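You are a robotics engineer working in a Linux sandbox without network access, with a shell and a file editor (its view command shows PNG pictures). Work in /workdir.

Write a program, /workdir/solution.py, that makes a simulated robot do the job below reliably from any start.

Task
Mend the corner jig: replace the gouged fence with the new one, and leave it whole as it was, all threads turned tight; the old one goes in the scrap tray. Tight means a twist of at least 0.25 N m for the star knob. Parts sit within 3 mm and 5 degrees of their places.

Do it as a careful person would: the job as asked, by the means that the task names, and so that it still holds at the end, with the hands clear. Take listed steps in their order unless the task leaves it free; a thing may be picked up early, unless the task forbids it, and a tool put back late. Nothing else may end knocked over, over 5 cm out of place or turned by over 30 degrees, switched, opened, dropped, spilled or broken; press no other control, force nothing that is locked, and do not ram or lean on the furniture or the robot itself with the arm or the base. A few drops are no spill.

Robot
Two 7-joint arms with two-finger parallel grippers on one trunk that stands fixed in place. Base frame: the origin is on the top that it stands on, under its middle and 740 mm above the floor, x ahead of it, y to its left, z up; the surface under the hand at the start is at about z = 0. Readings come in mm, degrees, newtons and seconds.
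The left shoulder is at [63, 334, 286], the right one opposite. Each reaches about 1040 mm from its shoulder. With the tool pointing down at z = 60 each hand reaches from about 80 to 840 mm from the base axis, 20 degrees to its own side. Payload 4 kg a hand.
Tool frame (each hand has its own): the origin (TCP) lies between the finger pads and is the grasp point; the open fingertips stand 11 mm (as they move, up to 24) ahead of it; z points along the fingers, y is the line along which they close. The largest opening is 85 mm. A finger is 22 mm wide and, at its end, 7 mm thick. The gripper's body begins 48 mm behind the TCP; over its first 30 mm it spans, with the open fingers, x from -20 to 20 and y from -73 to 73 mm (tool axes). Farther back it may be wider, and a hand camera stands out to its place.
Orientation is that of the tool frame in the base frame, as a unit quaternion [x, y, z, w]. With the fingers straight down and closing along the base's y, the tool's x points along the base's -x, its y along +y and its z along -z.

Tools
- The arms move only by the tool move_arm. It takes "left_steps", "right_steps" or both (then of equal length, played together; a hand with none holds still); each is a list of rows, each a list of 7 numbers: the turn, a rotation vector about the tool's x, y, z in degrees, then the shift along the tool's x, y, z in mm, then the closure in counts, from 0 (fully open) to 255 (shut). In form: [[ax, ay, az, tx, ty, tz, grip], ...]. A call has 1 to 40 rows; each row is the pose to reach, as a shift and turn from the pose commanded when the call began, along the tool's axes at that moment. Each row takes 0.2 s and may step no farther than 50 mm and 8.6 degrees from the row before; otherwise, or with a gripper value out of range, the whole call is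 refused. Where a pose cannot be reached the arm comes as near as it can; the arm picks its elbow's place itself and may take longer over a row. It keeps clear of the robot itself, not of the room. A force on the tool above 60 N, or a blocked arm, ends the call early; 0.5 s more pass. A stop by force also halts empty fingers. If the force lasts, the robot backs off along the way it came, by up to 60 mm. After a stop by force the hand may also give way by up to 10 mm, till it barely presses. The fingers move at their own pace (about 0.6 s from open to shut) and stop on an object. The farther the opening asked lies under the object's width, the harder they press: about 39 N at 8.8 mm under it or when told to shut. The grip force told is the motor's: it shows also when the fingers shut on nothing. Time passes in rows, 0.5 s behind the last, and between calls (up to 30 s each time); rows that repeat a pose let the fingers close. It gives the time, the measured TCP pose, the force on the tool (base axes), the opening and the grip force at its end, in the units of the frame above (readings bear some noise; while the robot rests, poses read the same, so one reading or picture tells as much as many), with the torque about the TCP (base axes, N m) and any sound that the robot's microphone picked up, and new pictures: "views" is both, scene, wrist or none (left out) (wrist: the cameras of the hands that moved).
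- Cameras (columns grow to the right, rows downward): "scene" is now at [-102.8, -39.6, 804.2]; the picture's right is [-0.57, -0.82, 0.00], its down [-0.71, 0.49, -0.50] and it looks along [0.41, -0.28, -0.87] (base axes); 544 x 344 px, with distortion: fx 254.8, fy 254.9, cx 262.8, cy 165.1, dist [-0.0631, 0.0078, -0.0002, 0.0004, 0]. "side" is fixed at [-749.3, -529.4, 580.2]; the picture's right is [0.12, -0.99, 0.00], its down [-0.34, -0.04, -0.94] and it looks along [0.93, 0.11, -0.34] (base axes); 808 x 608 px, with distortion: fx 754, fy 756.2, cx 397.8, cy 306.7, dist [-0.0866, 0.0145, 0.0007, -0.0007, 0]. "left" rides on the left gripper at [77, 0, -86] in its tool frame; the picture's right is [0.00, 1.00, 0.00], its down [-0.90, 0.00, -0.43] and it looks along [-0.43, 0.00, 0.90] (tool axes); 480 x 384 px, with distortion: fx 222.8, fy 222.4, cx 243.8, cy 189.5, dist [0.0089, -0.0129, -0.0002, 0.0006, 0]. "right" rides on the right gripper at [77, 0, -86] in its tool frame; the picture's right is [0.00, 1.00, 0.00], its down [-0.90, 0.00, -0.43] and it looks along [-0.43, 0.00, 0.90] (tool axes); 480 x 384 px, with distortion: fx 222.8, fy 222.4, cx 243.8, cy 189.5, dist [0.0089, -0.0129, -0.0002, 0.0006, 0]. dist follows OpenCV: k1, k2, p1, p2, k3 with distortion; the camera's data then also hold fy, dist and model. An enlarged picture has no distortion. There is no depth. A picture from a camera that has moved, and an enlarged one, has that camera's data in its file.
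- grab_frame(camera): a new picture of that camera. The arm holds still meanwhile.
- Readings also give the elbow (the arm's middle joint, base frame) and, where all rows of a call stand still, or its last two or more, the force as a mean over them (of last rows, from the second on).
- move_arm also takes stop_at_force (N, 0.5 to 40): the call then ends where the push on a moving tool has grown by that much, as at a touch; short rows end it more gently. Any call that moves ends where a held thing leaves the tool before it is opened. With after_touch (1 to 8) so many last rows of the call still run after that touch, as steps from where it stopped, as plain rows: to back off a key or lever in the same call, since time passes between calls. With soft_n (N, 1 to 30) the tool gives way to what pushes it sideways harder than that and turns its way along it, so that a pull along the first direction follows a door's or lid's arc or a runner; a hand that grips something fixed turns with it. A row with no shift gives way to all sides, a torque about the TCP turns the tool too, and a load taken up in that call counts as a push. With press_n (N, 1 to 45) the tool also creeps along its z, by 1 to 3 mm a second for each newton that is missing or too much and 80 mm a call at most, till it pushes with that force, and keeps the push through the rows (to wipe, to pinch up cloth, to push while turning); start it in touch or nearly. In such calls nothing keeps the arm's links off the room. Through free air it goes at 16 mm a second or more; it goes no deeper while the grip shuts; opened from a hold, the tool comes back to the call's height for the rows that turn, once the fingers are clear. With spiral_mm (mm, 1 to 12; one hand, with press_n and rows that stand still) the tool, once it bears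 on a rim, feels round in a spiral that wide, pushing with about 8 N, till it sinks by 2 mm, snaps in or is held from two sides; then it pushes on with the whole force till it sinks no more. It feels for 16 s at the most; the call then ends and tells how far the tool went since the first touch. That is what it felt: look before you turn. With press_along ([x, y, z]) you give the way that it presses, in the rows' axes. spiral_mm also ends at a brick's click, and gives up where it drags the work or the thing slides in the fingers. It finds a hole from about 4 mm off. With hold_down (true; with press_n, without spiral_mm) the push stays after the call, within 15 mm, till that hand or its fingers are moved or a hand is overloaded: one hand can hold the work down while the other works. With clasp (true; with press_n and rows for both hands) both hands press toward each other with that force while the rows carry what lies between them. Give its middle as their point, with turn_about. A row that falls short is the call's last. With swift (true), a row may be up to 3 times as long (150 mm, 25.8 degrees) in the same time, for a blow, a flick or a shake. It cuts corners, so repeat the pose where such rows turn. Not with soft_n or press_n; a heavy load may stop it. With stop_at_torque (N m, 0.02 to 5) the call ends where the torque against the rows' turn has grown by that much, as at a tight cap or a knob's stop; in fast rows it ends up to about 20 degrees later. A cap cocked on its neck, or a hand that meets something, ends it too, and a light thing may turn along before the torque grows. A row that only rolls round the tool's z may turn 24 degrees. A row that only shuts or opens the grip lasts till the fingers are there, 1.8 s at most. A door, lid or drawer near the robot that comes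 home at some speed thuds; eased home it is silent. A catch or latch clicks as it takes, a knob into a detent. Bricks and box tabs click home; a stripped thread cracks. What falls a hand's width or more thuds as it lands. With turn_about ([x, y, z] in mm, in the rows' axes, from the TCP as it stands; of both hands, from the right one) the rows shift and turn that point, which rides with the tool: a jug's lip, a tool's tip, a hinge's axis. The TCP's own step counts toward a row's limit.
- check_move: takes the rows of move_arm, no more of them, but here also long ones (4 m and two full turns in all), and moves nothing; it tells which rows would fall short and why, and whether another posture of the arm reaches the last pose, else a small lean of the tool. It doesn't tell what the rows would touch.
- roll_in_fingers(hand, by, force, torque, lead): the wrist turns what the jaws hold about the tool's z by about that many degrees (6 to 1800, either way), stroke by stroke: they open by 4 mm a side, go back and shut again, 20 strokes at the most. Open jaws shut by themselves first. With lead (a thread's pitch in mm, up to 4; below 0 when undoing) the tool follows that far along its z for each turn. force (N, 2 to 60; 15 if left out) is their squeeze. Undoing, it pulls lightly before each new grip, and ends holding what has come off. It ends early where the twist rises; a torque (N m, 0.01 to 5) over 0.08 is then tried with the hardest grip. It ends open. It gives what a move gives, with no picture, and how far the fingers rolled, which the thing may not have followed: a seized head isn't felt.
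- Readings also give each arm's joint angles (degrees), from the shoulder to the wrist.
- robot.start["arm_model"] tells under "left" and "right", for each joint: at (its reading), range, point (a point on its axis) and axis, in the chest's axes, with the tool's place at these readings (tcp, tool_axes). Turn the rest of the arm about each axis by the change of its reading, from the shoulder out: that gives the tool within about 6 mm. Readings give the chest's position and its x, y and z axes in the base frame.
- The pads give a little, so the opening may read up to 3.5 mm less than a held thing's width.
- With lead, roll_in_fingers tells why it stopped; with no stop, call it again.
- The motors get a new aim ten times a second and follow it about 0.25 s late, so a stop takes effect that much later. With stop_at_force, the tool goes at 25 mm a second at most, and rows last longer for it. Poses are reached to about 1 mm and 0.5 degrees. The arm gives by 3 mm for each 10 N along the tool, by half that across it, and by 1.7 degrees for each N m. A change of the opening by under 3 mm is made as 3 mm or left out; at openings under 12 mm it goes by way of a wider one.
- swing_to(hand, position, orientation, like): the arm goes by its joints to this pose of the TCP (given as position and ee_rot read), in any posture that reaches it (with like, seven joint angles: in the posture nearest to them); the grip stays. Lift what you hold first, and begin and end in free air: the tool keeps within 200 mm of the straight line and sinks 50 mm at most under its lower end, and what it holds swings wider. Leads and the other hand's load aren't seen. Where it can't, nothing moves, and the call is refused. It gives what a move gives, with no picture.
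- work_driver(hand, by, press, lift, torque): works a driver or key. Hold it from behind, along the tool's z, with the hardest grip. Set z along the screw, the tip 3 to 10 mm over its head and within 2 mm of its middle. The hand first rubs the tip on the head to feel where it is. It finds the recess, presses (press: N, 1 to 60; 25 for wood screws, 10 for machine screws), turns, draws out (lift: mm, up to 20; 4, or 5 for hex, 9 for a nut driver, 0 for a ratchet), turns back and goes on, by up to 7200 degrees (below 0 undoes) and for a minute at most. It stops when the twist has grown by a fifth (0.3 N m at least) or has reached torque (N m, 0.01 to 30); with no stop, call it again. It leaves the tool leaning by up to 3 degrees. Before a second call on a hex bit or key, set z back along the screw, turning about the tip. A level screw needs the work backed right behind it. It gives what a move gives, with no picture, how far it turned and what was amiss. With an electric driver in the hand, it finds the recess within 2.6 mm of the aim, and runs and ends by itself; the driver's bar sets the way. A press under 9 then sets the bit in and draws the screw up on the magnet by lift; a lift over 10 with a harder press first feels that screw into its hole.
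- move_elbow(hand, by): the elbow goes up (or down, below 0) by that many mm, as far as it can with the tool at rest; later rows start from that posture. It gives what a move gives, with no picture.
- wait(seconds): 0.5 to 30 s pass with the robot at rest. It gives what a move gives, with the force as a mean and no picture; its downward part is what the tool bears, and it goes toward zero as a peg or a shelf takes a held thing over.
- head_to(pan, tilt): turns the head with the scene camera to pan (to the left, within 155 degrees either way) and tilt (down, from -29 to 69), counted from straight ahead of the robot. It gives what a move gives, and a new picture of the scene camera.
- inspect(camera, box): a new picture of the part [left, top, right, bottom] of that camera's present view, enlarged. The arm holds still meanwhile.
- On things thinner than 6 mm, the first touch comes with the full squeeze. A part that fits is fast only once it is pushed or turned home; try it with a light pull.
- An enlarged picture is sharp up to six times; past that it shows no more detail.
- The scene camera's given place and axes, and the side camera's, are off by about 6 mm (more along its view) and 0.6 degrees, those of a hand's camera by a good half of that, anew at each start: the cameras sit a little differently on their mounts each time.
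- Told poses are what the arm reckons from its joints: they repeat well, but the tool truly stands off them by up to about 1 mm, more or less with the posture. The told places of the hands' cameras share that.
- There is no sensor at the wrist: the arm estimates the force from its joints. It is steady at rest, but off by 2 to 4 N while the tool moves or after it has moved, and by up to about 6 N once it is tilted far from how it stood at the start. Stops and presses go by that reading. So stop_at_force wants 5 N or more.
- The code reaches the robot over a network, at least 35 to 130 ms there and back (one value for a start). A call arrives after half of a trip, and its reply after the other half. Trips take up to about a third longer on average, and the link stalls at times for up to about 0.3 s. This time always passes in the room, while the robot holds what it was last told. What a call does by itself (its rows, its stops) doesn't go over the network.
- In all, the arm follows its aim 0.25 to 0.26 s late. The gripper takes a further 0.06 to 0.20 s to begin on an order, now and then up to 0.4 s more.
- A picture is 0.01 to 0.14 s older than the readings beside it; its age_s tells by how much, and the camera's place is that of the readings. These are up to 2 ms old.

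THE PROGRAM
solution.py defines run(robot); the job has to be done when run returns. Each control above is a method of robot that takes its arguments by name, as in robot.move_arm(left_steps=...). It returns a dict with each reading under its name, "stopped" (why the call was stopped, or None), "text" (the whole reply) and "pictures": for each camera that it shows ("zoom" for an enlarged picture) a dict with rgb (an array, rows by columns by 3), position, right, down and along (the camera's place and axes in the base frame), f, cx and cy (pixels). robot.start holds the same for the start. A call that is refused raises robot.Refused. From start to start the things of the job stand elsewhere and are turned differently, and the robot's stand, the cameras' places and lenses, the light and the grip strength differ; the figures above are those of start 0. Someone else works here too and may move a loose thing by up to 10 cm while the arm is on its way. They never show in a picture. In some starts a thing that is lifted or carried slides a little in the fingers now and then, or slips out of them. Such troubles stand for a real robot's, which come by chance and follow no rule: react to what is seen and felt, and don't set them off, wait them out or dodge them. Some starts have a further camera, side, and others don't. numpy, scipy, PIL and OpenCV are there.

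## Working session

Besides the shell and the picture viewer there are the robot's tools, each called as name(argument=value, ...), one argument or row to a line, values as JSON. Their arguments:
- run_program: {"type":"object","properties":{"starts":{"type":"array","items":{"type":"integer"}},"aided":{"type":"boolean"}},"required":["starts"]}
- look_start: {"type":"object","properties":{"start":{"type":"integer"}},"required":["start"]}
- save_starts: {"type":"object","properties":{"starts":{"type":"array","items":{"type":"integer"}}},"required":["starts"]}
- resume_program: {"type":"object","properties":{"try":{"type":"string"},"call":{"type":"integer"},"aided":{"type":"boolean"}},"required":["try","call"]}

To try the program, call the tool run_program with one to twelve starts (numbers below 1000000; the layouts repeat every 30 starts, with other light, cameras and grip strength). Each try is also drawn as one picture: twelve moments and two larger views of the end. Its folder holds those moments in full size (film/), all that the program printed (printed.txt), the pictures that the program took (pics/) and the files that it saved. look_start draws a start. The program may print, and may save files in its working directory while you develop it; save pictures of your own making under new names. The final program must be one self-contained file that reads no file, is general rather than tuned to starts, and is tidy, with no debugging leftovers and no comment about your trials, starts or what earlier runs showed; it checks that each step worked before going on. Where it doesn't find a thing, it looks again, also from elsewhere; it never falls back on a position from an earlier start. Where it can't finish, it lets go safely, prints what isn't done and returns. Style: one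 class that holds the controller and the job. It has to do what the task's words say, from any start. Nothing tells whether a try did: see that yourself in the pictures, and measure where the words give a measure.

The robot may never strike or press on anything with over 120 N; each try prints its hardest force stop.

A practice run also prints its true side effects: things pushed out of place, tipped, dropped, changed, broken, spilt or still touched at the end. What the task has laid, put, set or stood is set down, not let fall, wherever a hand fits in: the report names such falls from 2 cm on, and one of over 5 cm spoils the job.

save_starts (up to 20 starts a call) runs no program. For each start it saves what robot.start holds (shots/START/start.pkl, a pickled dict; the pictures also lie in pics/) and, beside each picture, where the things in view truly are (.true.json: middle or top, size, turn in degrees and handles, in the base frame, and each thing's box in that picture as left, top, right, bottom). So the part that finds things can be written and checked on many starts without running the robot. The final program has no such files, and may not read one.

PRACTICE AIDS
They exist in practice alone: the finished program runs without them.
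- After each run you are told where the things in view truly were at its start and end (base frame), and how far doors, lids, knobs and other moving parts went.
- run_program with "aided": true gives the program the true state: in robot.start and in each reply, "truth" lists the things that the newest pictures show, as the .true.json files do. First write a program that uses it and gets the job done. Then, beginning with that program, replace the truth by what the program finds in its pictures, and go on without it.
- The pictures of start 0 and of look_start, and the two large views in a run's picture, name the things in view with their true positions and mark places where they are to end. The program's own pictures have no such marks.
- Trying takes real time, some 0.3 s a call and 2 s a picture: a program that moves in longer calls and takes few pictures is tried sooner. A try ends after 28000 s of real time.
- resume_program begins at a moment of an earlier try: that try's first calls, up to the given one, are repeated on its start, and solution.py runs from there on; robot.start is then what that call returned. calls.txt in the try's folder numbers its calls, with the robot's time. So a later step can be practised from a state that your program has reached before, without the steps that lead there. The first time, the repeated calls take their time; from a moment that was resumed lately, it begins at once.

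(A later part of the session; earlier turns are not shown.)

run_program(
  starts=[0,1,2,3,4,6,7,8,9,10,11,12],
  aided=true,
)

```text
start 0: the program ran to its end; ended at 808 s after 201 calls; force stops 0; side effects: none; picture: runs/013_start0/film.png
truly, at the start (base frame, mm): new fence middle [188.0, -196.0, 9.0], turned 3.0 degrees; clamp bar middle [356.0, -367.0, 40.0], turned -45.0 degrees; star knob middle [434.0, -379.0, 59.0], turned -45.0 degrees; star knob middle [278.0, -347.0, 59.0], turned -45.0 degrees; gouged fence middle [358.0, -381.0, 26.0], turned -45.0 degrees; scrap tray top [573.0, -572.0, 4.0], turned -45.0 degrees; jig plate middle [361.0, -388.0, 26.0], turned -45.0 degrees; scrap tray middle [573.0, -572.0, 18.0], turned -45.0 degrees; jig leaflet middle [641.0, -261.0, 133.0], turned -29.0 degrees
truly, at the end (base frame, mm): new fence middle [356.0, -382.0, 26.0], turned -44.0 degrees; clamp bar middle [354.0, -367.0, 40.0], turned -44.0 degrees; star knob middle [389.0, -502.0, 31.0], turned 136.0 degrees; star knob middle [276.0, -349.0, 64.0], turned 121.0 degrees; gouged fence middle [575.0, -581.0, 13.0], turned -45.0 degrees; scrap tray top [573.0, -572.0, 4.0], turned -45.0 degrees; jig plate middle [360.0, -389.0, 26.0], turned -44.0 degrees; jig leaflet middle [641.0, -261.0, 133.0], turned -29.0 degrees; scrap tray middle [573.0, -572.0, 18.0], turned -45.0 degrees
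the plate was not seen where it had been; trying again
Stopped: the near knob does not get tight. Not done: tighten the near knob, tighten the far knob.

start 1: the program ran to its end; ended at 932 s after 223 calls; force stops 0; side effects: none; picture: runs/013_start1/film.png
truly, at the start (base frame, mm): new fence middle [138.0, -199.0, 9.0], turned -60.0 degrees; clamp bar middle [356.0, -367.0, 40.0], turned -45.0 degrees; star knob middle [434.0, -379.0, 59.0], turned -45.0 degrees; star knob middle [278.0, -347.0, 59.0], turned -45.0 degrees; gouged fence middle [358.0, -381.0, 26.0], turned -45.0 degrees; scrap tray top [573.0, -572.0, 4.0], turned -45.0 degrees; jig leaflet middle [450.0, -163.0, 133.0], turned -43.0 degrees; jig plate middle [361.0, -388.0, 26.0], turned -45.0 degrees; scrap tray middle [573.0, -572.0, 18.0], turned -45.0 degrees
truly, at the end (base frame, mm): new fence middle [357.0, -383.0, 26.0], turned -44.0 degrees; clamp bar middle [355.0, -368.0, 40.0], turned -44.0 degrees; star knob middle [391.0, -502.0, 31.0], turned 136.0 degrees; star knob middle [277.0, -350.0, 61.0], turned -66.0 degrees; gouged fence middle [570.0, -578.0, 13.0], turned -45.0 degrees; scrap tray top [573.0, -572.0, 4.0], turned -45.0 degrees; jig plate middle [361.0, -390.0, 26.0], turned -44.0 degrees; jig leaflet middle [450.0, -163.0, 133.0], turned -43.0 degrees; scrap tray middle [573.0, -572.0, 18.0], turned -45.0 degrees
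the clamp bar slipped out of the fingers; trying again
Stopped: the near knob does not get tight. Not done: tighten the near knob, tighten the far knob.

start 2: the program ran to its end; ended at 847 s after 174 calls; force stops 0; side effects: none; picture: runs/013_start2/film.png
truly, at the start (base frame, mm): new fence middle [188.0, -44.0, 9.0], turned 138.0 degrees; clamp bar middle [356.0, -367.0, 40.0], turned -45.0 degrees; star knob middle [434.0, -379.0, 59.0], turned -45.0 degrees; star knob middle [278.0, -347.0, 59.0], turned -45.0 degrees; gouged fence middle [358.0, -381.0, 26.0], turned -45.0 degrees; scrap tray top [573.0, -572.0, 4.0], turned -45.0 degrees; jig leaflet middle [535.0, -111.0, 133.0], turned -46.0 degrees; jig plate middle [361.0, -388.0, 26.0], turned -45.0 degrees; scrap tray middle [573.0, -572.0, 18.0], turned -45.0 degrees
truly, at the end (base frame, mm): new fence middle [357.0, -382.0, 26.0], turned -45.0 degrees; clamp bar middle [356.0, -368.0, 40.0], turned -45.0 degrees; star knob middle [389.0, -503.0, 31.0], turned 135.0 degrees; star knob middle [277.0, -349.0, 61.0], turned -60.0 degrees; gouged fence middle [567.0, -577.0, 13.0], turned -45.0 degrees; jig plate middle [361.0, -389.0, 26.0], turned -45.0 degrees; jig leaflet middle [535.0, -111.0, 133.0], turned -46.0 degrees; scrap tray middle [573.0, -572.0, 18.0], turned -45.0 degrees
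Stopped: the near knob does not get tight. Not done: tighten the near knob, tighten the far knob.

start 3: the program ran to its end; ended at 870 s after 195 calls; force stops 0; side effects: none; picture: runs/013_start3/film.png
truly, at the start (base frame, mm): new fence middle [199.0, -126.0, 9.0], turned -30.0 degrees; clamp bar middle [356.0, -367.0, 40.0], turned -45.0 degrees; star knob middle [434.0, -379.0, 59.0], turned -45.0 degrees; star knob middle [278.0, -347.0, 59.0], turned -45.0 degrees; gouged fence middle [358.0, -381.0, 26.0], turned -45.0 degrees; scrap tray top [573.0, -572.0, 4.0], turned -45.0 degrees; jig plate middle [361.0, -388.0, 26.0], turned -45.0 degrees; scrap tray middle [573.0, -572.0, 18.0], turned -45.0 degrees; jig leaflet middle [600.0, -244.0, 133.0], turned -48.0 degrees
truly, at the end (base frame, mm): new fence middle [357.0, -383.0, 26.0], turned -44.0 degrees; clamp bar middle [355.0, -369.0, 40.0], turned -44.0 degrees; star knob middle [392.0, -503.0, 31.0], turned 136.0 degrees; star knob middle [277.0, -351.0, 62.0], turned 166.0 degrees; gouged fence middle [565.0, -578.0, 13.0], turned -45.0 degrees; scrap tray top [573.0, -572.0, 4.0], turned -45.0 degrees; jig plate middle [361.0, -390.0, 26.0], turned -44.0 degrees; jig leaflet middle [600.0, -244.0, 133.0], turned -48.0 degrees; scrap tray middle [573.0, -572.0, 18.0], turned -45.0 degrees
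the far knob did not come to rest where it should; trying again
the new fence did not go over the studs; trying again
the new fence did not go over the studs; trying again
Stopped: the near knob does not get tight. Not done: tighten the near knob, tighten the far knob.

start 4: the program ran to its end; ended at 609 s after 137 calls; force stops 0; side effects: fj scrap was pushed out of place; fj plate was pushed out of place; picture: runs/013_start4/film.png
truly, at the start (base frame, mm): new fence middle [184.0, -208.0, 9.0], turned -146.0 degrees; clamp bar middle [356.0, -367.0, 40.0], turned -45.0 degrees; star knob middle [434.0, -379.0, 59.0], turned -45.0 degrees; star knob middle [278.0, -347.0, 59.0], turned -45.0 degrees; gouged fence middle [358.0, -381.0, 26.0], turned -45.0 degrees; scrap tray top [573.0, -572.0, 4.0], turned -45.0 degrees; jig leaflet middle [585.0, -200.0, 133.0], turned -55.0 degrees; jig plate middle [361.0, -388.0, 26.0], turned -45.0 degrees; scrap tray middle [573.0, -572.0, 18.0], turned -45.0 degrees
truly, at the end (base frame, mm): new fence middle [184.0, -208.0, 9.0], turned -146.0 degrees; clamp bar middle [291.0, -480.0, 5.0], turned 100.0 degrees; star knob middle [551.0, -628.0, 31.0], turned 133.0 degrees; star knob middle [597.0, -584.0, 31.0], turned -164.0 degrees; gouged fence middle [520.0, -509.0, 26.0], turned -45.0 degrees; scrap tray top [697.0, -686.0, 4.0], turned -45.0 degrees; jig plate middle [523.0, -516.0, 26.0], turned -45.0 degrees; scrap tray middle [697.0, -686.0, 18.0], turned -45.0 degrees; jig leaflet middle [585.0, -200.0, 133.0], turned -55.0 degrees
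the old fence slipped out of the fingers; trying again
the old fence caught on something; trying again
the old fence slipped out of the fingers; trying again
the old fence caught on something; trying again
the old fence slipped out of the fingers; trying again
Stopped: the fingers cannot get at the old fence. Not done: scrap the gouged fence, fit the new fence, put back the clamp bar, tighten the near knob, tighten the far knob.

start 6: the program ran to its end; ended at 705 s after 229 calls; force stops 0; side effects: fj fence is still touched; picture: runs/013_start6/film.png
truly, at the start (base frame, mm): new fence middle [166.0, -113.0, 9.0], turned -154.0 degrees; clamp bar middle [356.0, -367.0, 40.0], turned -45.0 degrees; star knob middle [434.0, -379.0, 59.0], turned -45.0 degrees; star knob middle [278.0, -347.0, 59.0], turned -45.0 degrees; gouged fence middle [358.0, -381.0, 26.0], turned -45.0 degrees; scrap tray top [573.0, -572.0, 4.0], turned -45.0 degrees; jig leaflet middle [583.0, -192.0, 133.0], turned -51.0 degrees; scrap tray middle [573.0, -572.0, 18.0], turned -45.0 degrees; jig plate middle [361.0, -388.0, 26.0], turned -45.0 degrees
truly, at the end (base frame, mm): new fence middle [358.0, -382.0, 137.0], turned -44.0 degrees; clamp bar middle [351.0, -270.0, 5.0], turned -50.0 degrees; star knob middle [392.0, -501.0, 31.0], turned 135.0 degrees; star knob middle [435.0, -457.0, 31.0], turned -165.0 degrees; gouged fence middle [564.0, -576.0, 13.0], turned -45.0 degrees; scrap tray top [573.0, -572.0, 4.0], turned -45.0 degrees; jig plate middle [361.0, -389.0, 26.0], turned -45.0 degrees; jig leaflet middle [583.0, -192.0, 133.0], turned -51.0 degrees; scrap tray middle [573.0, -572.0, 18.0], turned -45.0 degrees
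the new fence did not go over the studs; trying again
the new fence did not go over the studs; trying again
the new fence did not go over the studs; trying again
the new fence did not go over the studs; trying again
the new fence did not go over the studs; trying again
the new fence did not go over the studs; trying again
Stopped: too many tries went wrong. Not done: fit the new fence, put back the clamp bar, tighten the near knob, tighten the far knob.

start 7: the program ran to its end; ended at 489 s after 79 calls; force stops 0; side effects: fj knob1 is still touched; picture: runs/013_start7/film.png
truly, at the start (base frame, mm): new fence middle [194.0, -172.0, 9.0], turned -66.0 degrees; clamp bar middle [427.0, -437.0, 40.0], turned -45.0 degrees; star knob middle [505.0, -450.0, 59.0], turned -45.0 degrees; star knob middle [349.0, -418.0, 59.0], turned -45.0 degrees; gouged fence middle [429.0, -452.0, 26.0], turned -45.0 degrees; scrap tray top [644.0, -643.0, 4.0], turned -45.0 degrees; jig plate middle [432.0, -459.0, 26.0], turned -45.0 degrees; scrap tray middle [644.0, -643.0, 18.0], turned -45.0 degrees; jig leaflet middle [677.0, -314.0, 133.0], turned -38.0 degrees
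truly, at the end (base frame, mm): new fence middle [194.0, -172.0, 9.0], turned -66.0 degrees; clamp bar middle [427.0, -438.0, 40.0], turned -45.0 degrees; star knob middle [460.0, -573.0, 31.0], turned 135.0 degrees; star knob middle [506.0, -526.0, 116.0], turned -165.0 degrees; gouged fence middle [428.0, -452.0, 26.0], turned -45.0 degrees; scrap tray top [644.0, -643.0, 4.0], turned -45.0 degrees; jig plate middle [432.0, -459.0, 26.0], turned -45.0 degrees; scrap tray middle [644.0, -643.0, 18.0], turned -45.0 degrees; jig leaflet middle [677.0, -314.0, 133.0], turned -38.0 degrees
the near knob did not come to rest where it should; trying again
the near knob did not come to rest where it should; trying again
the near knob did not come to rest where it should; trying again
the near knob did not come to rest where it should; trying again
the near knob did not come to rest where it should; trying again
the near knob did not come to rest where it should; trying again
Stopped: too many tries went wrong. Not done: take off the near knob, take off the clamp bar, scrap the gouged fence, fit the new fence, put back the clamp bar, tighten the near knob, tighten the far knob.

start 8: the program ran to its end; ended at 605 s after 136 calls; force stops 0; side effects: fj fence is still touched; picture: runs/013_start8/film.png
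truly, at the start (base frame, mm): new fence middle [260.0, -311.0, 9.0], turned -119.0 degrees; clamp bar middle [427.0, -437.0, 40.0], turned -45.0 degrees; star knob middle [505.0, -450.0, 59.0], turned -45.0 degrees; star knob middle [349.0, -418.0, 59.0], turned -45.0 degrees; gouged fence middle [428.0, -452.0, 26.0], turned -45.0 degrees; scrap tray top [644.0, -643.0, 4.0], turned -45.0 degrees; jig plate middle [432.0, -459.0, 26.0], turned -45.0 degrees; jig leaflet middle [561.0, -191.0, 133.0], turned -53.0 degrees; scrap tray middle [644.0, -643.0, 18.0], turned -45.0 degrees
truly, at the end (base frame, mm): new fence middle [249.0, -227.0, 114.0], turned -58.0 degrees; clamp bar middle [358.0, -546.0, 5.0], turned 100.0 degrees; star knob middle [462.0, -572.0, 31.0], turned 135.0 degrees; star knob middle [507.0, -526.0, 31.0], turned -165.0 degrees; gouged fence middle [642.0, -650.0, 13.0], turned -46.0 degrees; scrap tray top [644.0, -643.0, 4.0], turned -45.0 degrees; jig leaflet middle [561.0, -191.0, 133.0], turned -53.0 degrees; jig plate middle [432.0, -459.0, 26.0], turned -45.0 degrees
the new fence could not be reached, the fingers met something; trying again
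the new fence slipped out of the fingers; trying again
the hand did not arrive (out of reach); trying again
the hand did not arrive (out of reach); trying again
the hand did not arrive (out of reach); trying again
the hand did not arrive (out of reach); trying again
Stopped: too many tries went wrong. Not done: fit the new fence, put back the clamp bar, tighten the near knob, tighten the far knob.

start 9: the program ran to its end; ended at 524 s after 91 calls; force stops 0; side effects: none; picture: runs/013_start9/film.png
truly, at the start (base frame, mm): new fence middle [188.0, -246.0, 9.0], turned 144.0 degrees; clamp bar middle [356.0, -367.0, 40.0], turned -45.0 degrees; star knob middle [434.0, -379.0, 59.0], turned -45.0 degrees; star knob middle [278.0, -347.0, 59.0], turned -45.0 degrees; gouged fence middle [358.0, -381.0, 26.0], turned -45.0 degrees; scrap tray top [573.0, -572.0, 4.0], turned -45.0 degrees; jig leaflet middle [561.0, -158.0, 133.0], turned -45.0 degrees; scrap tray middle [573.0, -572.0, 18.0], turned -45.0 degrees; jig plate middle [361.0, -388.0, 26.0], turned -45.0 degrees
truly, at the end (base frame, mm): new fence middle [188.0, -246.0, 9.0], turned 144.0 degrees; clamp bar middle [293.0, -229.0, 5.0], turned -40.0 degrees; star knob middle [389.0, -501.0, 31.0], turned 136.0 degrees; star knob middle [435.0, -455.0, 31.0], turned -165.0 degrees; gouged fence middle [572.0, -578.0, 13.0], turned -45.0 degrees; scrap tray top [573.0, -572.0, 4.0], turned -45.0 degrees; scrap tray middle [573.0, -572.0, 18.0], turned -45.0 degrees; jig plate middle [361.0, -389.0, 26.0], turned -44.0 degrees; jig leaflet middle [561.0, -158.0, 133.0], turned -45.0 degrees
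Stopped: the fingers cannot get at the new fence. Not done: fit the new fence, put back the clamp bar, tighten the near knob, tighten the far knob.

start 10: the program ran to its end; ended at 929 s after 186 calls; force stops 0; side effects: none; picture: runs/013_start10/film.png
truly, at the start (base frame, mm): new fence middle [186.0, -195.0, 9.0], turned -85.0 degrees; clamp bar middle [356.0, -367.0, 40.0], turned -45.0 degrees; star knob middle [434.0, -379.0, 59.0], turned -45.0 degrees; star knob middle [278.0, -347.0, 59.0], turned -45.0 degrees; gouged fence middle [358.0, -381.0, 26.0], turned -45.0 degrees; scrap tray top [573.0, -572.0, 4.0], turned -45.0 degrees; jig plate middle [361.0, -388.0, 26.0], turned -45.0 degrees; jig leaflet middle [614.0, -271.0, 133.0], turned -41.0 degrees; scrap tray middle [573.0, -572.0, 18.0], turned -45.0 degrees
truly, at the end (base frame, mm): new fence middle [358.0, -382.0, 26.0], turned -44.0 degrees; clamp bar middle [356.0, -368.0, 40.0], turned -44.0 degrees; star knob middle [391.0, -501.0, 31.0], turned 136.0 degrees; star knob middle [277.0, -349.0, 60.0], turned 143.0 degrees; gouged fence middle [567.0, -571.0, 13.0], turned -45.0 degrees; scrap tray top [573.0, -572.0, 4.0], turned -45.0 degrees; jig plate middle [361.0, -389.0, 26.0], turned -44.0 degrees; jig leaflet middle [614.0, -271.0, 133.0], turned -41.0 degrees; scrap tray middle [573.0, -572.0, 18.0], turned -45.0 degrees
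the plate was not seen where it had been; trying again
Stopped: the near knob does not get tight. Not done: tighten the near knob, tighten the far knob.

start 11: the program ran to its end; ended at 920 s after 207 calls; force stops 0; side effects: none; picture: runs/013_start11/film.png
truly, at the start (base frame, mm): new fence middle [226.0, -198.0, 9.0], turned 153.0 degrees; clamp bar middle [356.0, -367.0, 40.0], turned -45.0 degrees; star knob middle [434.0, -379.0, 59.0], turned -45.0 degrees; star knob middle [278.0, -347.0, 59.0], turned -45.0 degrees; gouged fence middle [358.0, -381.0, 26.0], turned -45.0 degrees; scrap tray top [573.0, -572.0, 4.0], turned -45.0 degrees; jig leaflet middle [595.0, -174.0, 133.0], turned -52.0 degrees; scrap tray middle [573.0, -572.0, 18.0], turned -45.0 degrees; jig plate middle [361.0, -388.0, 26.0], turned -45.0 degrees
truly, at the end (base frame, mm): new fence middle [357.0, -383.0, 26.0], turned -44.0 degrees; clamp bar middle [355.0, -368.0, 40.0], turned -44.0 degrees; star knob middle [390.0, -503.0, 31.0], turned 135.0 degrees; star knob middle [277.0, -350.0, 61.0], turned 115.0 degrees; gouged fence middle [569.0, -579.0, 13.0], turned -44.0 degrees; jig plate middle [361.0, -389.0, 26.0], turned -44.0 degrees; jig leaflet middle [595.0, -174.0, 133.0], turned -52.0 degrees; scrap tray middle [573.0, -572.0, 18.0], turned -45.0 degrees
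the plate was not seen where it had been; trying again
Stopped: the near knob does not get tight. Not done: tighten the near knob, tighten the far knob.

start 12: the program ran to its end; ended at 830 s after 187 calls; force stops 0; side effects: none; picture: runs/013_start12/film.png
truly, at the start (base frame, mm): new fence middle [152.0, -140.0, 9.0], turned 136.0 degrees; clamp bar middle [356.0, -367.0, 40.0], turned -45.0 degrees; star knob middle [434.0, -379.0, 59.0], turned -45.0 degrees; star knob middle [278.0, -347.0, 59.0], turned -45.0 degrees; gouged fence middle [358.0, -381.0, 26.0], turned -45.0 degrees; scrap tray top [573.0, -572.0, 4.0], turned -45.0 degrees; scrap tray middle [573.0, -572.0, 18.0], turned -45.0 degrees; jig plate middle [361.0, -388.0, 26.0], turned -45.0 degrees; jig leaflet middle [633.0, -277.0, 133.0], turned -55.0 degrees
truly, at the end (base frame, mm): new fence middle [358.0, -383.0, 26.0], turned -44.0 degrees; clamp bar middle [356.0, -368.0, 40.0], turned -44.0 degrees; star knob middle [391.0, -502.0, 31.0], turned 135.0 degrees; star knob middle [277.0, -350.0, 63.0], turned -83.0 degrees; gouged fence middle [570.0, -579.0, 13.0], turned -45.0 degrees; scrap tray top [573.0, -572.0, 4.0], turned -45.0 degrees; jig plate middle [361.0, -390.0, 26.0], turned -44.0 degrees; jig leaflet middle [633.0, -277.0, 133.0], turned -55.0 degrees; scrap tray middle [573.0, -572.0, 18.0], turned -45.0 degrees
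Stopped: the near knob does not get tight. Not done: tighten the near knob, tighten the far knob.
```

```bash
cd /workdir && cat build.sh ed.py summ.py && cat src/a_head.py src/b_class.py
```

```text
#!/bin/bash
cd /workdir
if [ "$1" = final ]; then cat src/[a-y]_*.py | grep -v 'self\.note(' > solution.py; else cat src/[a-z]_*.py > solution.py; fi
python3 -m py_compile solution.py && wc -l solution.py
def sub(f,*pairs):
    s=open('/workdir/src/'+f).read()
    for a,b in zip(pairs[::2],pairs[1::2]):
        assert s.count(a)==1,(f,a,s.count(a))
        s=s.replace(a,b)
    open('/workdir/src/'+f,'w').write(s)
import sys,glob,re
import numpy as np
for d in sorted(glob.glob(f'runs/{sys.argv[1]}_start*'),key=lambda d:int(d.split('start')[1])):
    L=open(d+'/log.txt').read().split('\n'); n=0; out=[]
    for l in L:
        m=re.match(r'#(\d+)',l)
        if m: n=int(m.group(1))
        if l.startswith('!!!!!'): out.append(f'[{n}] '+l[6:150].replace('; trying again',''))
    print(d[5:], '|', ' | '.join(out))
"""Replace the gouged fence of the corner jig, using the right arm and its wrist camera.

Lengths are in mm and angles in degrees; poses are 4x4 matrices in the base frame. The fence
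and the clamp bar are described in the plate's axes, with z = 0 at their own underside.
"""
import cv2
import numpy as np
from numpy.linalg import inv, norm
from scipy import ndimage
from scipy.optimize import least_squares
from scipy.spatial import ConvexHull
from scipy.spatial.transform import Rotation

STUDS = [(45, 58), (-88, -30)]
STUD_TOP = 52
PLATE_TOP = 17
GRID = np.array([(u, v, PLATE_TOP) for u in range(-40, 86, 25) for v in range(-65, 11, 25)], float)
LOBES = np.radians(np.arange(0, 360, 7.5))

PLATE = dict(height=PLATE_TOP, boxes=[(-120, -85, 120, 85)])
TRAY = dict(height=35, boxes=[(-122.5, -100, 122.5, 100)], holes=[], tint='yellow',
            outline=[(-122.5, -100), (122.5, -100), (122.5, 100), (-122.5, 100)])
FENCE = dict(height=18, boxes=[(-100, 30, 85, 70), (-100, -65, -60, 70)], holes=STUDS, tint='wood',
             outline=[(-100, 70), (-100, -65), (-60, -65), (-60, 30), (85, 30), (85, 70)],
             width=40, grip=(-35, 50, 28), seat=17)
BAR = dict(height=10, boxes=[(-100, 46, 62, 70), (-100, -47, -76, 70)], holes=STUDS, tint='red',
           outline=[(-100, 70), (-100, -47), (-76, -47), (-76, 46), (62, 46), (62, 70)],
           width=24, grip=(-40, 58, 26.5), seat=35)
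KNOB = dict(height=28, boxes=[(-19, -18, 19, 18)], holes=[], tint='black',
            outline=(17.8 + 2.2 * np.cos(6 * LOBES))[:, None] * np.c_[np.cos(LOBES), np.sin(LOBES)],
            width=35, grip=(0, 0, 37), seat=45)
PARTS = {'plate': PLATE, 'tray': TRAY, 'old fence': FENCE, 'new fence': FENCE, 'clamp bar': BAR,
         'far knob': KNOB, 'near knob': KNOB}
LEAFLET = np.array([(u, v, z) for u in (-210, 210) for v, z in ((-96, 0), (50, 265), (96, 0))], float)

CARRY_HEIGHT = 44
KNOB_PARKING = [(100, -60), (100, 5), (30, -68), (55, -15)]
LEVEL = np.array([20, 20, 0.01, 0.005, 0.005, 10])
LOOSE = np.array([20, 20, 20, 10, 10, 10])

SHOULDER = np.array([60.0, -330.0, 286.0])
WRIST_BEHIND = 309.5
FULL_OPEN = 85.3


def pose(x=0.0, y=0.0, z=0.0, yaw=0.0):
    c, s = np.cos(np.radians(yaw)), np.sin(np.radians(yaw))
    return np.array([[c, -s, 0, x], [s, c, 0, y], [0, 0, 1, z], [0, 0, 0, 1]], float)


def motion(shift=(0, 0, 0), turn=(0, 0, 0)):
    frame = pose(*shift)
    frame[:3, :3] = Rotation.from_rotvec(turn, degrees=True).as_matrix()
    return frame


def camera_pose(picture):
    frame = pose(*picture['position'])
    axes = np.column_stack([picture[key] for key in ('right', 'down', 'along')])
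    frame[:3, :3] = Rotation.from_matrix(axes).as_matrix()
    return frame


def hand_pose(x, y, z, heading, lean=0.0):
    """Fingers down, the camera looking toward the heading; the fingers lean that way too."""
    return pose(x, y, z, heading) @ motion(turn=(0, 180 - lean, 0))


def raised(frame, by):
    return pose(z=by) @ frame


def apply(frame, points):
    return np.asarray(points, float) @ frame[:3, :3].T + frame[:3, 3]


def turn_of(frame):
    return Rotation.from_matrix(frame[:3, :3]).as_rotvec(degrees=True)


def yaw_of(frame):
    return np.degrees(np.arctan2(-frame[0, 1], frame[1, 1]))


def tilt_of(frame):
    return np.degrees(np.arccos(np.clip(frame[2, 2], -1, 1)))


def levelled(frame, z):
    return pose(frame[0, 3], frame[1, 3], z, yaw_of(frame))


def wrap(angle, period=360):
    return (angle + period / 2) % period - period / 2


def ramp(values, low, high):
    return np.clip((values - low) / (high - low), 0, 1)


def lattice(low, high, spacing=1e9):
    """Points that fill a box; its corners only, unless a spacing is given."""
    axes = [np.linspace(a, b, int(np.ceil(abs(b - a) / spacing)) + 1) for a, b in zip(low, high)]
    return np.stack(np.meshgrid(*axes), -1).reshape(-1, 3)


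def blocks(part, spacing=1e9):
    return [lattice((u0, v0, 0), (u1, v1, part['height']), spacing) for u0, v0, u1, v1 in part['boxes']]


def solid(points):
    """The bounding planes of the points' convex hull."""
    return np.unique(ConvexHull(points).equations.round(5), axis=0)


def hand_blocks(opening, spacing=1e9):
    """Fingers, links, palm, camera and wrist as point sets in the tool frame."""
    tip = np.interp(opening, [22, 35, 55, 70, 85], [24.5, 23.7, 20.5, 16.5, 11])
    half = opening / 2
    finger = [lattice((-11, half, tip - 20), (11, half + 8, tip), spacing / 2),
              lattice((-11, half, tip - 42), (11, half + 14, tip - 20), spacing / 2),
              lattice((-14, half - 2, tip - 62), (14, half + 24, tip - 42), spacing),
              lattice((-20, half * 0.55 + 4, -85), (20, max(half + 32, 62), tip - 60), spacing)]
    return finger + [points * (1, -1, 1) for points in finger] + [
        lattice((-38, -40, -140), (38, 40, -61), spacing * 1.5),
        lattice((55, -20, -125), (100, 20, -75), spacing),
        lattice((-45, -45, -170), (75, 45, -140), spacing * 1.5),
        lattice((-45, -45, -350), (45, 45, -170), spacing * 2.5)]


def robot_solids():
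    """The right arm's pedestal, and the head's mast with its foot."""
    circle = np.c_[np.cos(LOBES), np.sin(LOBES), 0 * LOBES][::4]
    return [solid(np.r_[50 * circle + (60, -330, 0), 50 * circle + (60, -330, 350)]),
            solid(lattice((-110, -35, 0), (75, 35, 100))),
            solid(np.r_[35 * circle + (0, 0, 100), 35 * circle + (-160, 0, 800)])]


def wrist_of(tool):
    """From the shoulder to the wrist."""
    return apply(tool, (0, 0, -WRIST_BEHIND)) - SHOULDER


def twist_of(tool):
    """About how far the wrist is rolled from the middle of its range."""
    x, y, _ = wrist_of(tool)
    return wrap(yaw_of(tool) - np.degrees(np.arctan2(y, x)) - 180)


def rim_points(part):
    """Points along the top face's edges and holes, with the level normals that leave the face."""
    corners = np.asarray(part['outline'], float)
    points, normals = [], []
    for a, b in zip(corners, np.roll(corners, -1, 0)):
        length = norm(b - a)
        way = (b - a) / length
        for s in np.arange(6, length - 5, 2.5) if length > 12 else [length / 2]:
            points.append(a + s * way)
            normals.append((way[1], -way[0]))
    for centre in part['holes']:
        for way in np.c_[np.cos(LOBES), np.sin(LOBES)][::2]:
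            points.append(centre + 4.1 * way)
            normals.append(-way)
    count = len(points)
    return np.c_[points, np.full(count, part['height'])], np.c_[normals, np.zeros(count)]


class JigMender:
    """Controller and job. A step that cannot be finished raises RuntimeError."""

    def __init__(self, robot):
        self.robot = robot
        self.state = robot.start
        self.opening = FULL_OPEN
        self.camera_mount = inv(self.tool()) @ camera_pose(robot.start['pictures']['right'])
        self.mount_fix = np.eye(4)
        self.bench_tone = np.zeros(2)
        self.map_xy = np.stack(np.meshgrid(np.arange(-60, 900, 3.0), np.arange(-880, 200, 3.0)), -1)
        self.bench = None
        self.leaflet = None
        self.at = {}
        self.held = None
        self.in_hand = None
        self.lost = None
        self.undone = set()
        self.chance = np.random.default_rng(0)

    def tool(self, hand='right'):
        frame = pose(*self.state[hand + '_position'])
        frame[:3, :3] = Rotation.from_quat(self.state[hand + '_ee_rot']).as_matrix()
        return frame

    def width(self):
        return self.state['right_gripper_width']
```

```bash
cd /workdir && cat src/d_motion.py src/z_dev.py
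```

```text
    # ---------------------------------------------------------------- moving

    def send(self, steps, **options):
        """Play poses given relative to the tool's present aim. Gives the reason for a stop, or None."""
        closure = int(np.clip(round(255 * (1 - self.opening / FULL_OPEN)), 0, 255))
        rows = [[*turn_of(step).tolist(), *step[:3, 3].tolist(), closure] for step in steps]
        self.state = self.robot.move_arm(right_steps=rows, **options)
        self.check_hold()
        return self.state['stopped']

    def check_hold(self):
        if self.held and self.width() < PARTS[self.held]['width'] - 7:
            self.lose(self.let_go(), 'slipped out of the fingers')

    def let_go(self):
        name, self.held = self.held, None
        self.at[name] = self.tool() @ self.in_hand
        return name

    def set_opening(self, opening):
        self.opening = opening
        self.send([np.eye(4)])

    def follow(self, frames, **options):
        for first in range(0, len(frames), 20):
            back, batch = inv(self.tool()), frames[first:first + 20]
            stopped = self.send([back @ frame for frame in batch], **options)
            miss = inv(batch[-1]) @ self.tool()
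            if stopped or norm(miss[:3, 3]) > 8 or norm(turn_of(miss)) > 1.5:
                return stopped or 'out of reach'
        return None

    def straight(self, goal, **options):
        start = self.tool()
        step = inv(start) @ goal
        count = int(max(norm(step[:3, 3]) / 20, norm(turn_of(step)) / 7)) + 1
        return self.follow([start @ motion(step[:3, 3] * k / count, turn_of(step) * k / count)
                            for k in range(1, count + 1)], **options)

    def rise(self, by, **options):
        return self.straight(raised(self.tool(), by), **options)

    def twist(self):
        joint = self.state['right_joint angles'][6]
        return joint + wrap(twist_of(self.tool()) - joint)

    def turn_hand(self, by):
        count = int(abs(by) / 20) + 1
        return self.send([pose(yaw=-by * k / count) for k in range(1, count + 1)])

    def settle(self, goal, points, tolerance):
        """Bring points that ride with the tool onto their goal. The arm ignores tiny moves and lands a
        little differently each time, so it comes in afresh until its readings are close enough."""
        aim = self.tool()
        for count in range(20):
            miss = apply(self.tool(), points) - apply(goal, points)
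            if norm(miss[:, :2], axis=1).max() < tolerance + 0.02 * count and abs(miss[:, 2]).max() < 1.5:
                return
            step = inv(aim) @ goal
            if self.send([step @ motion((0, 0, -2.5), (0, 0, 1.5)), step, step, step]):
                break
            error = inv(goal) @ self.tool()
            aim = goal @ motion(error[:3, 3] / (count + 2), turn_of(error) / (count + 2))
        raise InterruptedError('the hand did not come to its place')

    def obstacles(self, leave_out=()):
        solids = robot_solids()
        if self.leaflet is not None:
            solids.append(solid(apply(self.leaflet, LEAFLET)) - (0, 0, 0, 6))
        for name, frame in self.at.items():
            if name not in (self.held, self.lost, *leave_out):
                solids += [solid(apply(frame, block)) for block in blocks(PARTS[name])]
                if name == 'plate':
                    solids += [solid(apply(frame, lattice((u - 5, v - 5, 0), (u + 5, v + 5, STUD_TOP))))
                               for u, v in STUDS]
        return solids

    def hand_points(self, opening):
        points = hand_blocks(opening, 18)
        if self.held:
            points += [apply(self.in_hand, block) for block in blocks(PARTS[self.held], 10)]
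        return np.concatenate(points)

    @staticmethod
    def clearance(points, solids):
        return min((points @ planes[:, :3].T + planes[:, 3]).max(1).min() for planes in solids)

    @staticmethod
    def in_reach(tool, nearest=252):
        return nearest < norm(wrist_of(tool)) < 705 and abs(twist_of(tool)) < 150

    def arc(self, start, goal, spacing):
        """Poses from start to goal, swinging round the pedestal and keeping the wrist off its stop."""
        offsets = [complex(*(frame[:2, 3] - SHOULDER[:2])) for frame in (start, goal)]
        swing = np.angle(offsets[1] / offsets[0])
        spin = twist_of(goal) - twist_of(start) + np.degrees(swing)
        spin += wrap(yaw_of(goal) - yaw_of(start) - spin)
        lean = turn_of(pose(yaw=-spin) @ goal @ inv(start))
        length = norm(goal[:3, 3] - start[:3, 3]) * 1.2
        count = int(max(length / spacing, np.hypot(spin, norm(lean)) / 7)) + 1
        frames = []
        for share in np.arange(1, count + 1) / count:
            frame = pose(yaw=share * spin) @ motion(turn=share * lean) @ start
            spot = offsets[0] * (1 + share * (abs(offsets[1] / offsets[0]) - 1)) * np.exp(1j * share * swing)
            frame[:3, 3] = (SHOULDER[0] + spot.real, SHOULDER[1] + spot.imag,
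                            start[2, 3] + share * (goal[2, 3] - start[2, 3]))
            frames.append(frame)
        return frames

    def route(self, goal):
        """Corner poses of a free way to the goal: direct, else over things, else round them."""
        start = self.tool()
        points = self.hand_points(max(self.width(), self.opening))
        solids = self.obstacles() + [np.array([[0, 0, 1.0, 0]])]
        margin = min(10, *(self.clearance(apply(end, points), solids) - 1 for end in (start, goal)))
        nearest = min(250, *(norm(wrist_of(end)) - 2 for end in (start, goal)))

        def free(corners):
            frames = [frame for a, b in zip([start] + corners, corners) for frame in self.arc(a, b, 12)]
            return all(norm(wrist_of(frame)) > nearest and self.clearance(apply(frame, points), solids) > margin
                       for frame in frames[::4] + frames)

        def at_height(frame, z):
            return raised(frame, z - frame[2, 3])

        top = max(start[2, 3], goal[2, 3])
        ways = [[goal]] + [[at_height(start, top + lift), at_height(goal, top + lift), goal]
                           for lift in (0, 15, 30, 50, 75)]
        middle = self.arc(start, goal, 20)
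        for size in np.geomspace(15, 150, 150):
            z = top + abs(self.chance.normal(0, size))
            via = at_height(middle[self.chance.integers(len(middle))], z)
            via[:2, 3] += self.chance.normal(0, size, 2)
            if self.in_reach(via):
                ways += [[at_height(start, z), via, at_height(goal, z), goal], [via, goal]]
        for way in ways:
            if free(way):
                return way
        raise InterruptedError('there is no free way for the hand')

    def travel(self, goal):
        if abs(self.twist()) > 165:
            self.turn_hand(np.clip(self.twist(), -150, 150) - self.twist())
        corners = self.route(goal)
        frames = [frame for a, b in zip([self.tool()] + corners, corners) for frame in self.arc(a, b, 30)]
        stopped = self.follow(frames)
        if stopped:
            raise InterruptedError(f'the hand did not arrive ({stopped})')

    def stow_left_arm(self):
        start = self.tool('left')
        above = start[:3, 3] + (0, 0, 40)
        way = np.r_[np.linspace(start[:3, 3], above, 3)[1:], np.linspace(above, (210, 190, 480), 20)[1:]]
        self.state = self.robot.move_arm(left_steps=[[0, 0, 0, *step, 0] for step in apply(inv(start), way).tolist()])
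        if self.state['stopped']:
            raise RuntimeError('the left arm could not be moved out of the way')

    def look_down_on(self, spot, height, heading=None, aside=0):
        """A picture from above a spot, or from that far beside it, with the hand turned near the heading."""
        heading = yaw_of(self.tool()) if heading is None else heading
        points, solids = self.hand_points(max(self.width(), self.opening)), self.obstacles()
        for lift in range(0, 300, 40):
            for turn in sorted(range(-180, 180, 15), key=abs):
                frame = pose(spot[0], spot[1], height + lift, heading + turn) @ hand_pose(77 - aside, 0, 0, 0)
                if self.in_reach(frame) and self.clearance(apply(frame, points), solids) > 12:
                    self.travel(frame)
                    return self.capture()
        raise InterruptedError('there is no place to look from')



# ================= development wrapper (not part of the final program)
import pickle, time, traceback
np.set_printoptions(suppress=True, linewidth=220, precision=2)
LOG = open('log.txt', 'w')
def log(*a):
    print(*a, file=LOG); LOG.flush()
def six(T): return np.r_[T[:3, 3], yaw_of(T), tilt_of(T)].round(2)
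class Spy:
    def __init__(s, robot):
        s.r = robot; s.start = robot.start; s.Refused = robot.Refused; s.n = 0; s.truth = {}; s.m = None
    def __getattr__(s, name):
        f = getattr(s.r, name)
        def call(**kw):
            if s.m is not None:
                pickle.dump({k: v for k, v in s.m.__dict__.items() if k not in ('robot', 'state', 'map_xy', 'bench')}, open(f'state_{s.n:03d}.pkl', 'wb')) if s.mark else None
                s.mark = False
            rep = f(**kw); s.n += 1
            rows = kw.get('right_steps'); opts = {k: v for k, v in kw.items() if not k.endswith('steps') and k not in ('hand', 'camera', 'press_along')}
            if 'right_position' in rep:
                T = pose(*rep['right_position']); T[:3, :3] = Rotation.from_quat(rep['right_ee_rot']).as_matrix()
                log(f'#{s.n} t{rep["time"]:.0f}', name[:4], f'{len(rows)}x' if rows else '', np.round(rows[-1], 1) if rows else '', opts or '', '->', np.round(T[:3, 3], 1), f'h{yaw_of(T):.1f} l{180 - tilt_of(T):.1f}', 'F', rep['right_wrist_force'], 'w', rep['right_gripper_width'],
                    'J', np.int32(np.round(rep['right_joint angles']))[[0, 2, 3, 6]], (rep['stopped'] or '')[:70], *[f'{k}={rep[k]}' for k in rep if not k.startswith(('right_', 'left_', 'chest', 'head', 'right joints', 'left joints')) and k not in ('time', 'stopped', 'text', 'pictures', 'truth')])
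            else:
                log(f'#{s.n}', name)
            seen = {}
            for t in rep.get('truth') or []:
                if 'centre' in t: seen.setdefault(t['name'], []).append((*t['centre'], t['yaw'], t['tilt']))
            for k, v in seen.items():
                if s.truth.get(k) != v: log('      TRUTH', k, v); s.truth[k] = v
            return rep
        return call
    mark = False
def note(self, kind, name, *a):
    if kind == 'step':
        log('=====', name); self.robot.mark = True
        if self.bench is not None: np.save('bench.npy', self.bench)
    elif kind in ('confirm', 'spot', 'grip'):
        frame, share, views = a
        c = apply(frame, np.concatenate(blocks(PARTS[name]))); c = apply(frame, (np.concatenate(blocks(PARTS[name])).min(0) + np.concatenate(blocks(PARTS[name])).max(0)) / 2)
        log('  ', kind, name, 'centre', c.round(2), six(frame)[3:], f'share {share:.2f}', six(inv(self.tool()) @ frame @ hand_pose(*PARTS[name]['grip'], 180)) if kind == 'grip' else '')
        view = views[-1]; im = cv2.resize(np.uint8(view['rgb'][..., ::-1]), None, fx=2, fy=2, interpolation=cv2.INTER_CUBIC)
        for u, v in self.project(view, apply(frame, rim_points(PARTS[name])[0])):
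            if abs(u) < 2000: cv2.circle(im, (int(2 * u + 1), int(2 * v + 1)), 1, (0, 255, 0), -1)
        cv2.imwrite(f'fit_{self.robot.n:03d}_{kind}.jpg', im)
    elif kind == 'miss': log('   miss', a[0].ravel().round(2), 'plate', six(self.at['plate']), 'creep', ((a[1]['told'] @ inv(self.camera_mount))[:3, 3] - self.tool()[:3, 3]).round(2))
    elif kind == 'knob': pass
    else: log('  ', kind, name, *a)
JigMender.note = note
_print = print
def print(*a, **k):
    _print(*a, **k)
    if 'file' not in k: _print('!!!!!', *a, file=LOG)
def run(robot):
    spy = Spy(robot); m = JigMender(spy); spy.m = m
    m.run()
    log('mount', m.mount_fix[:3, 3], turn_of(m.mount_fix))
```

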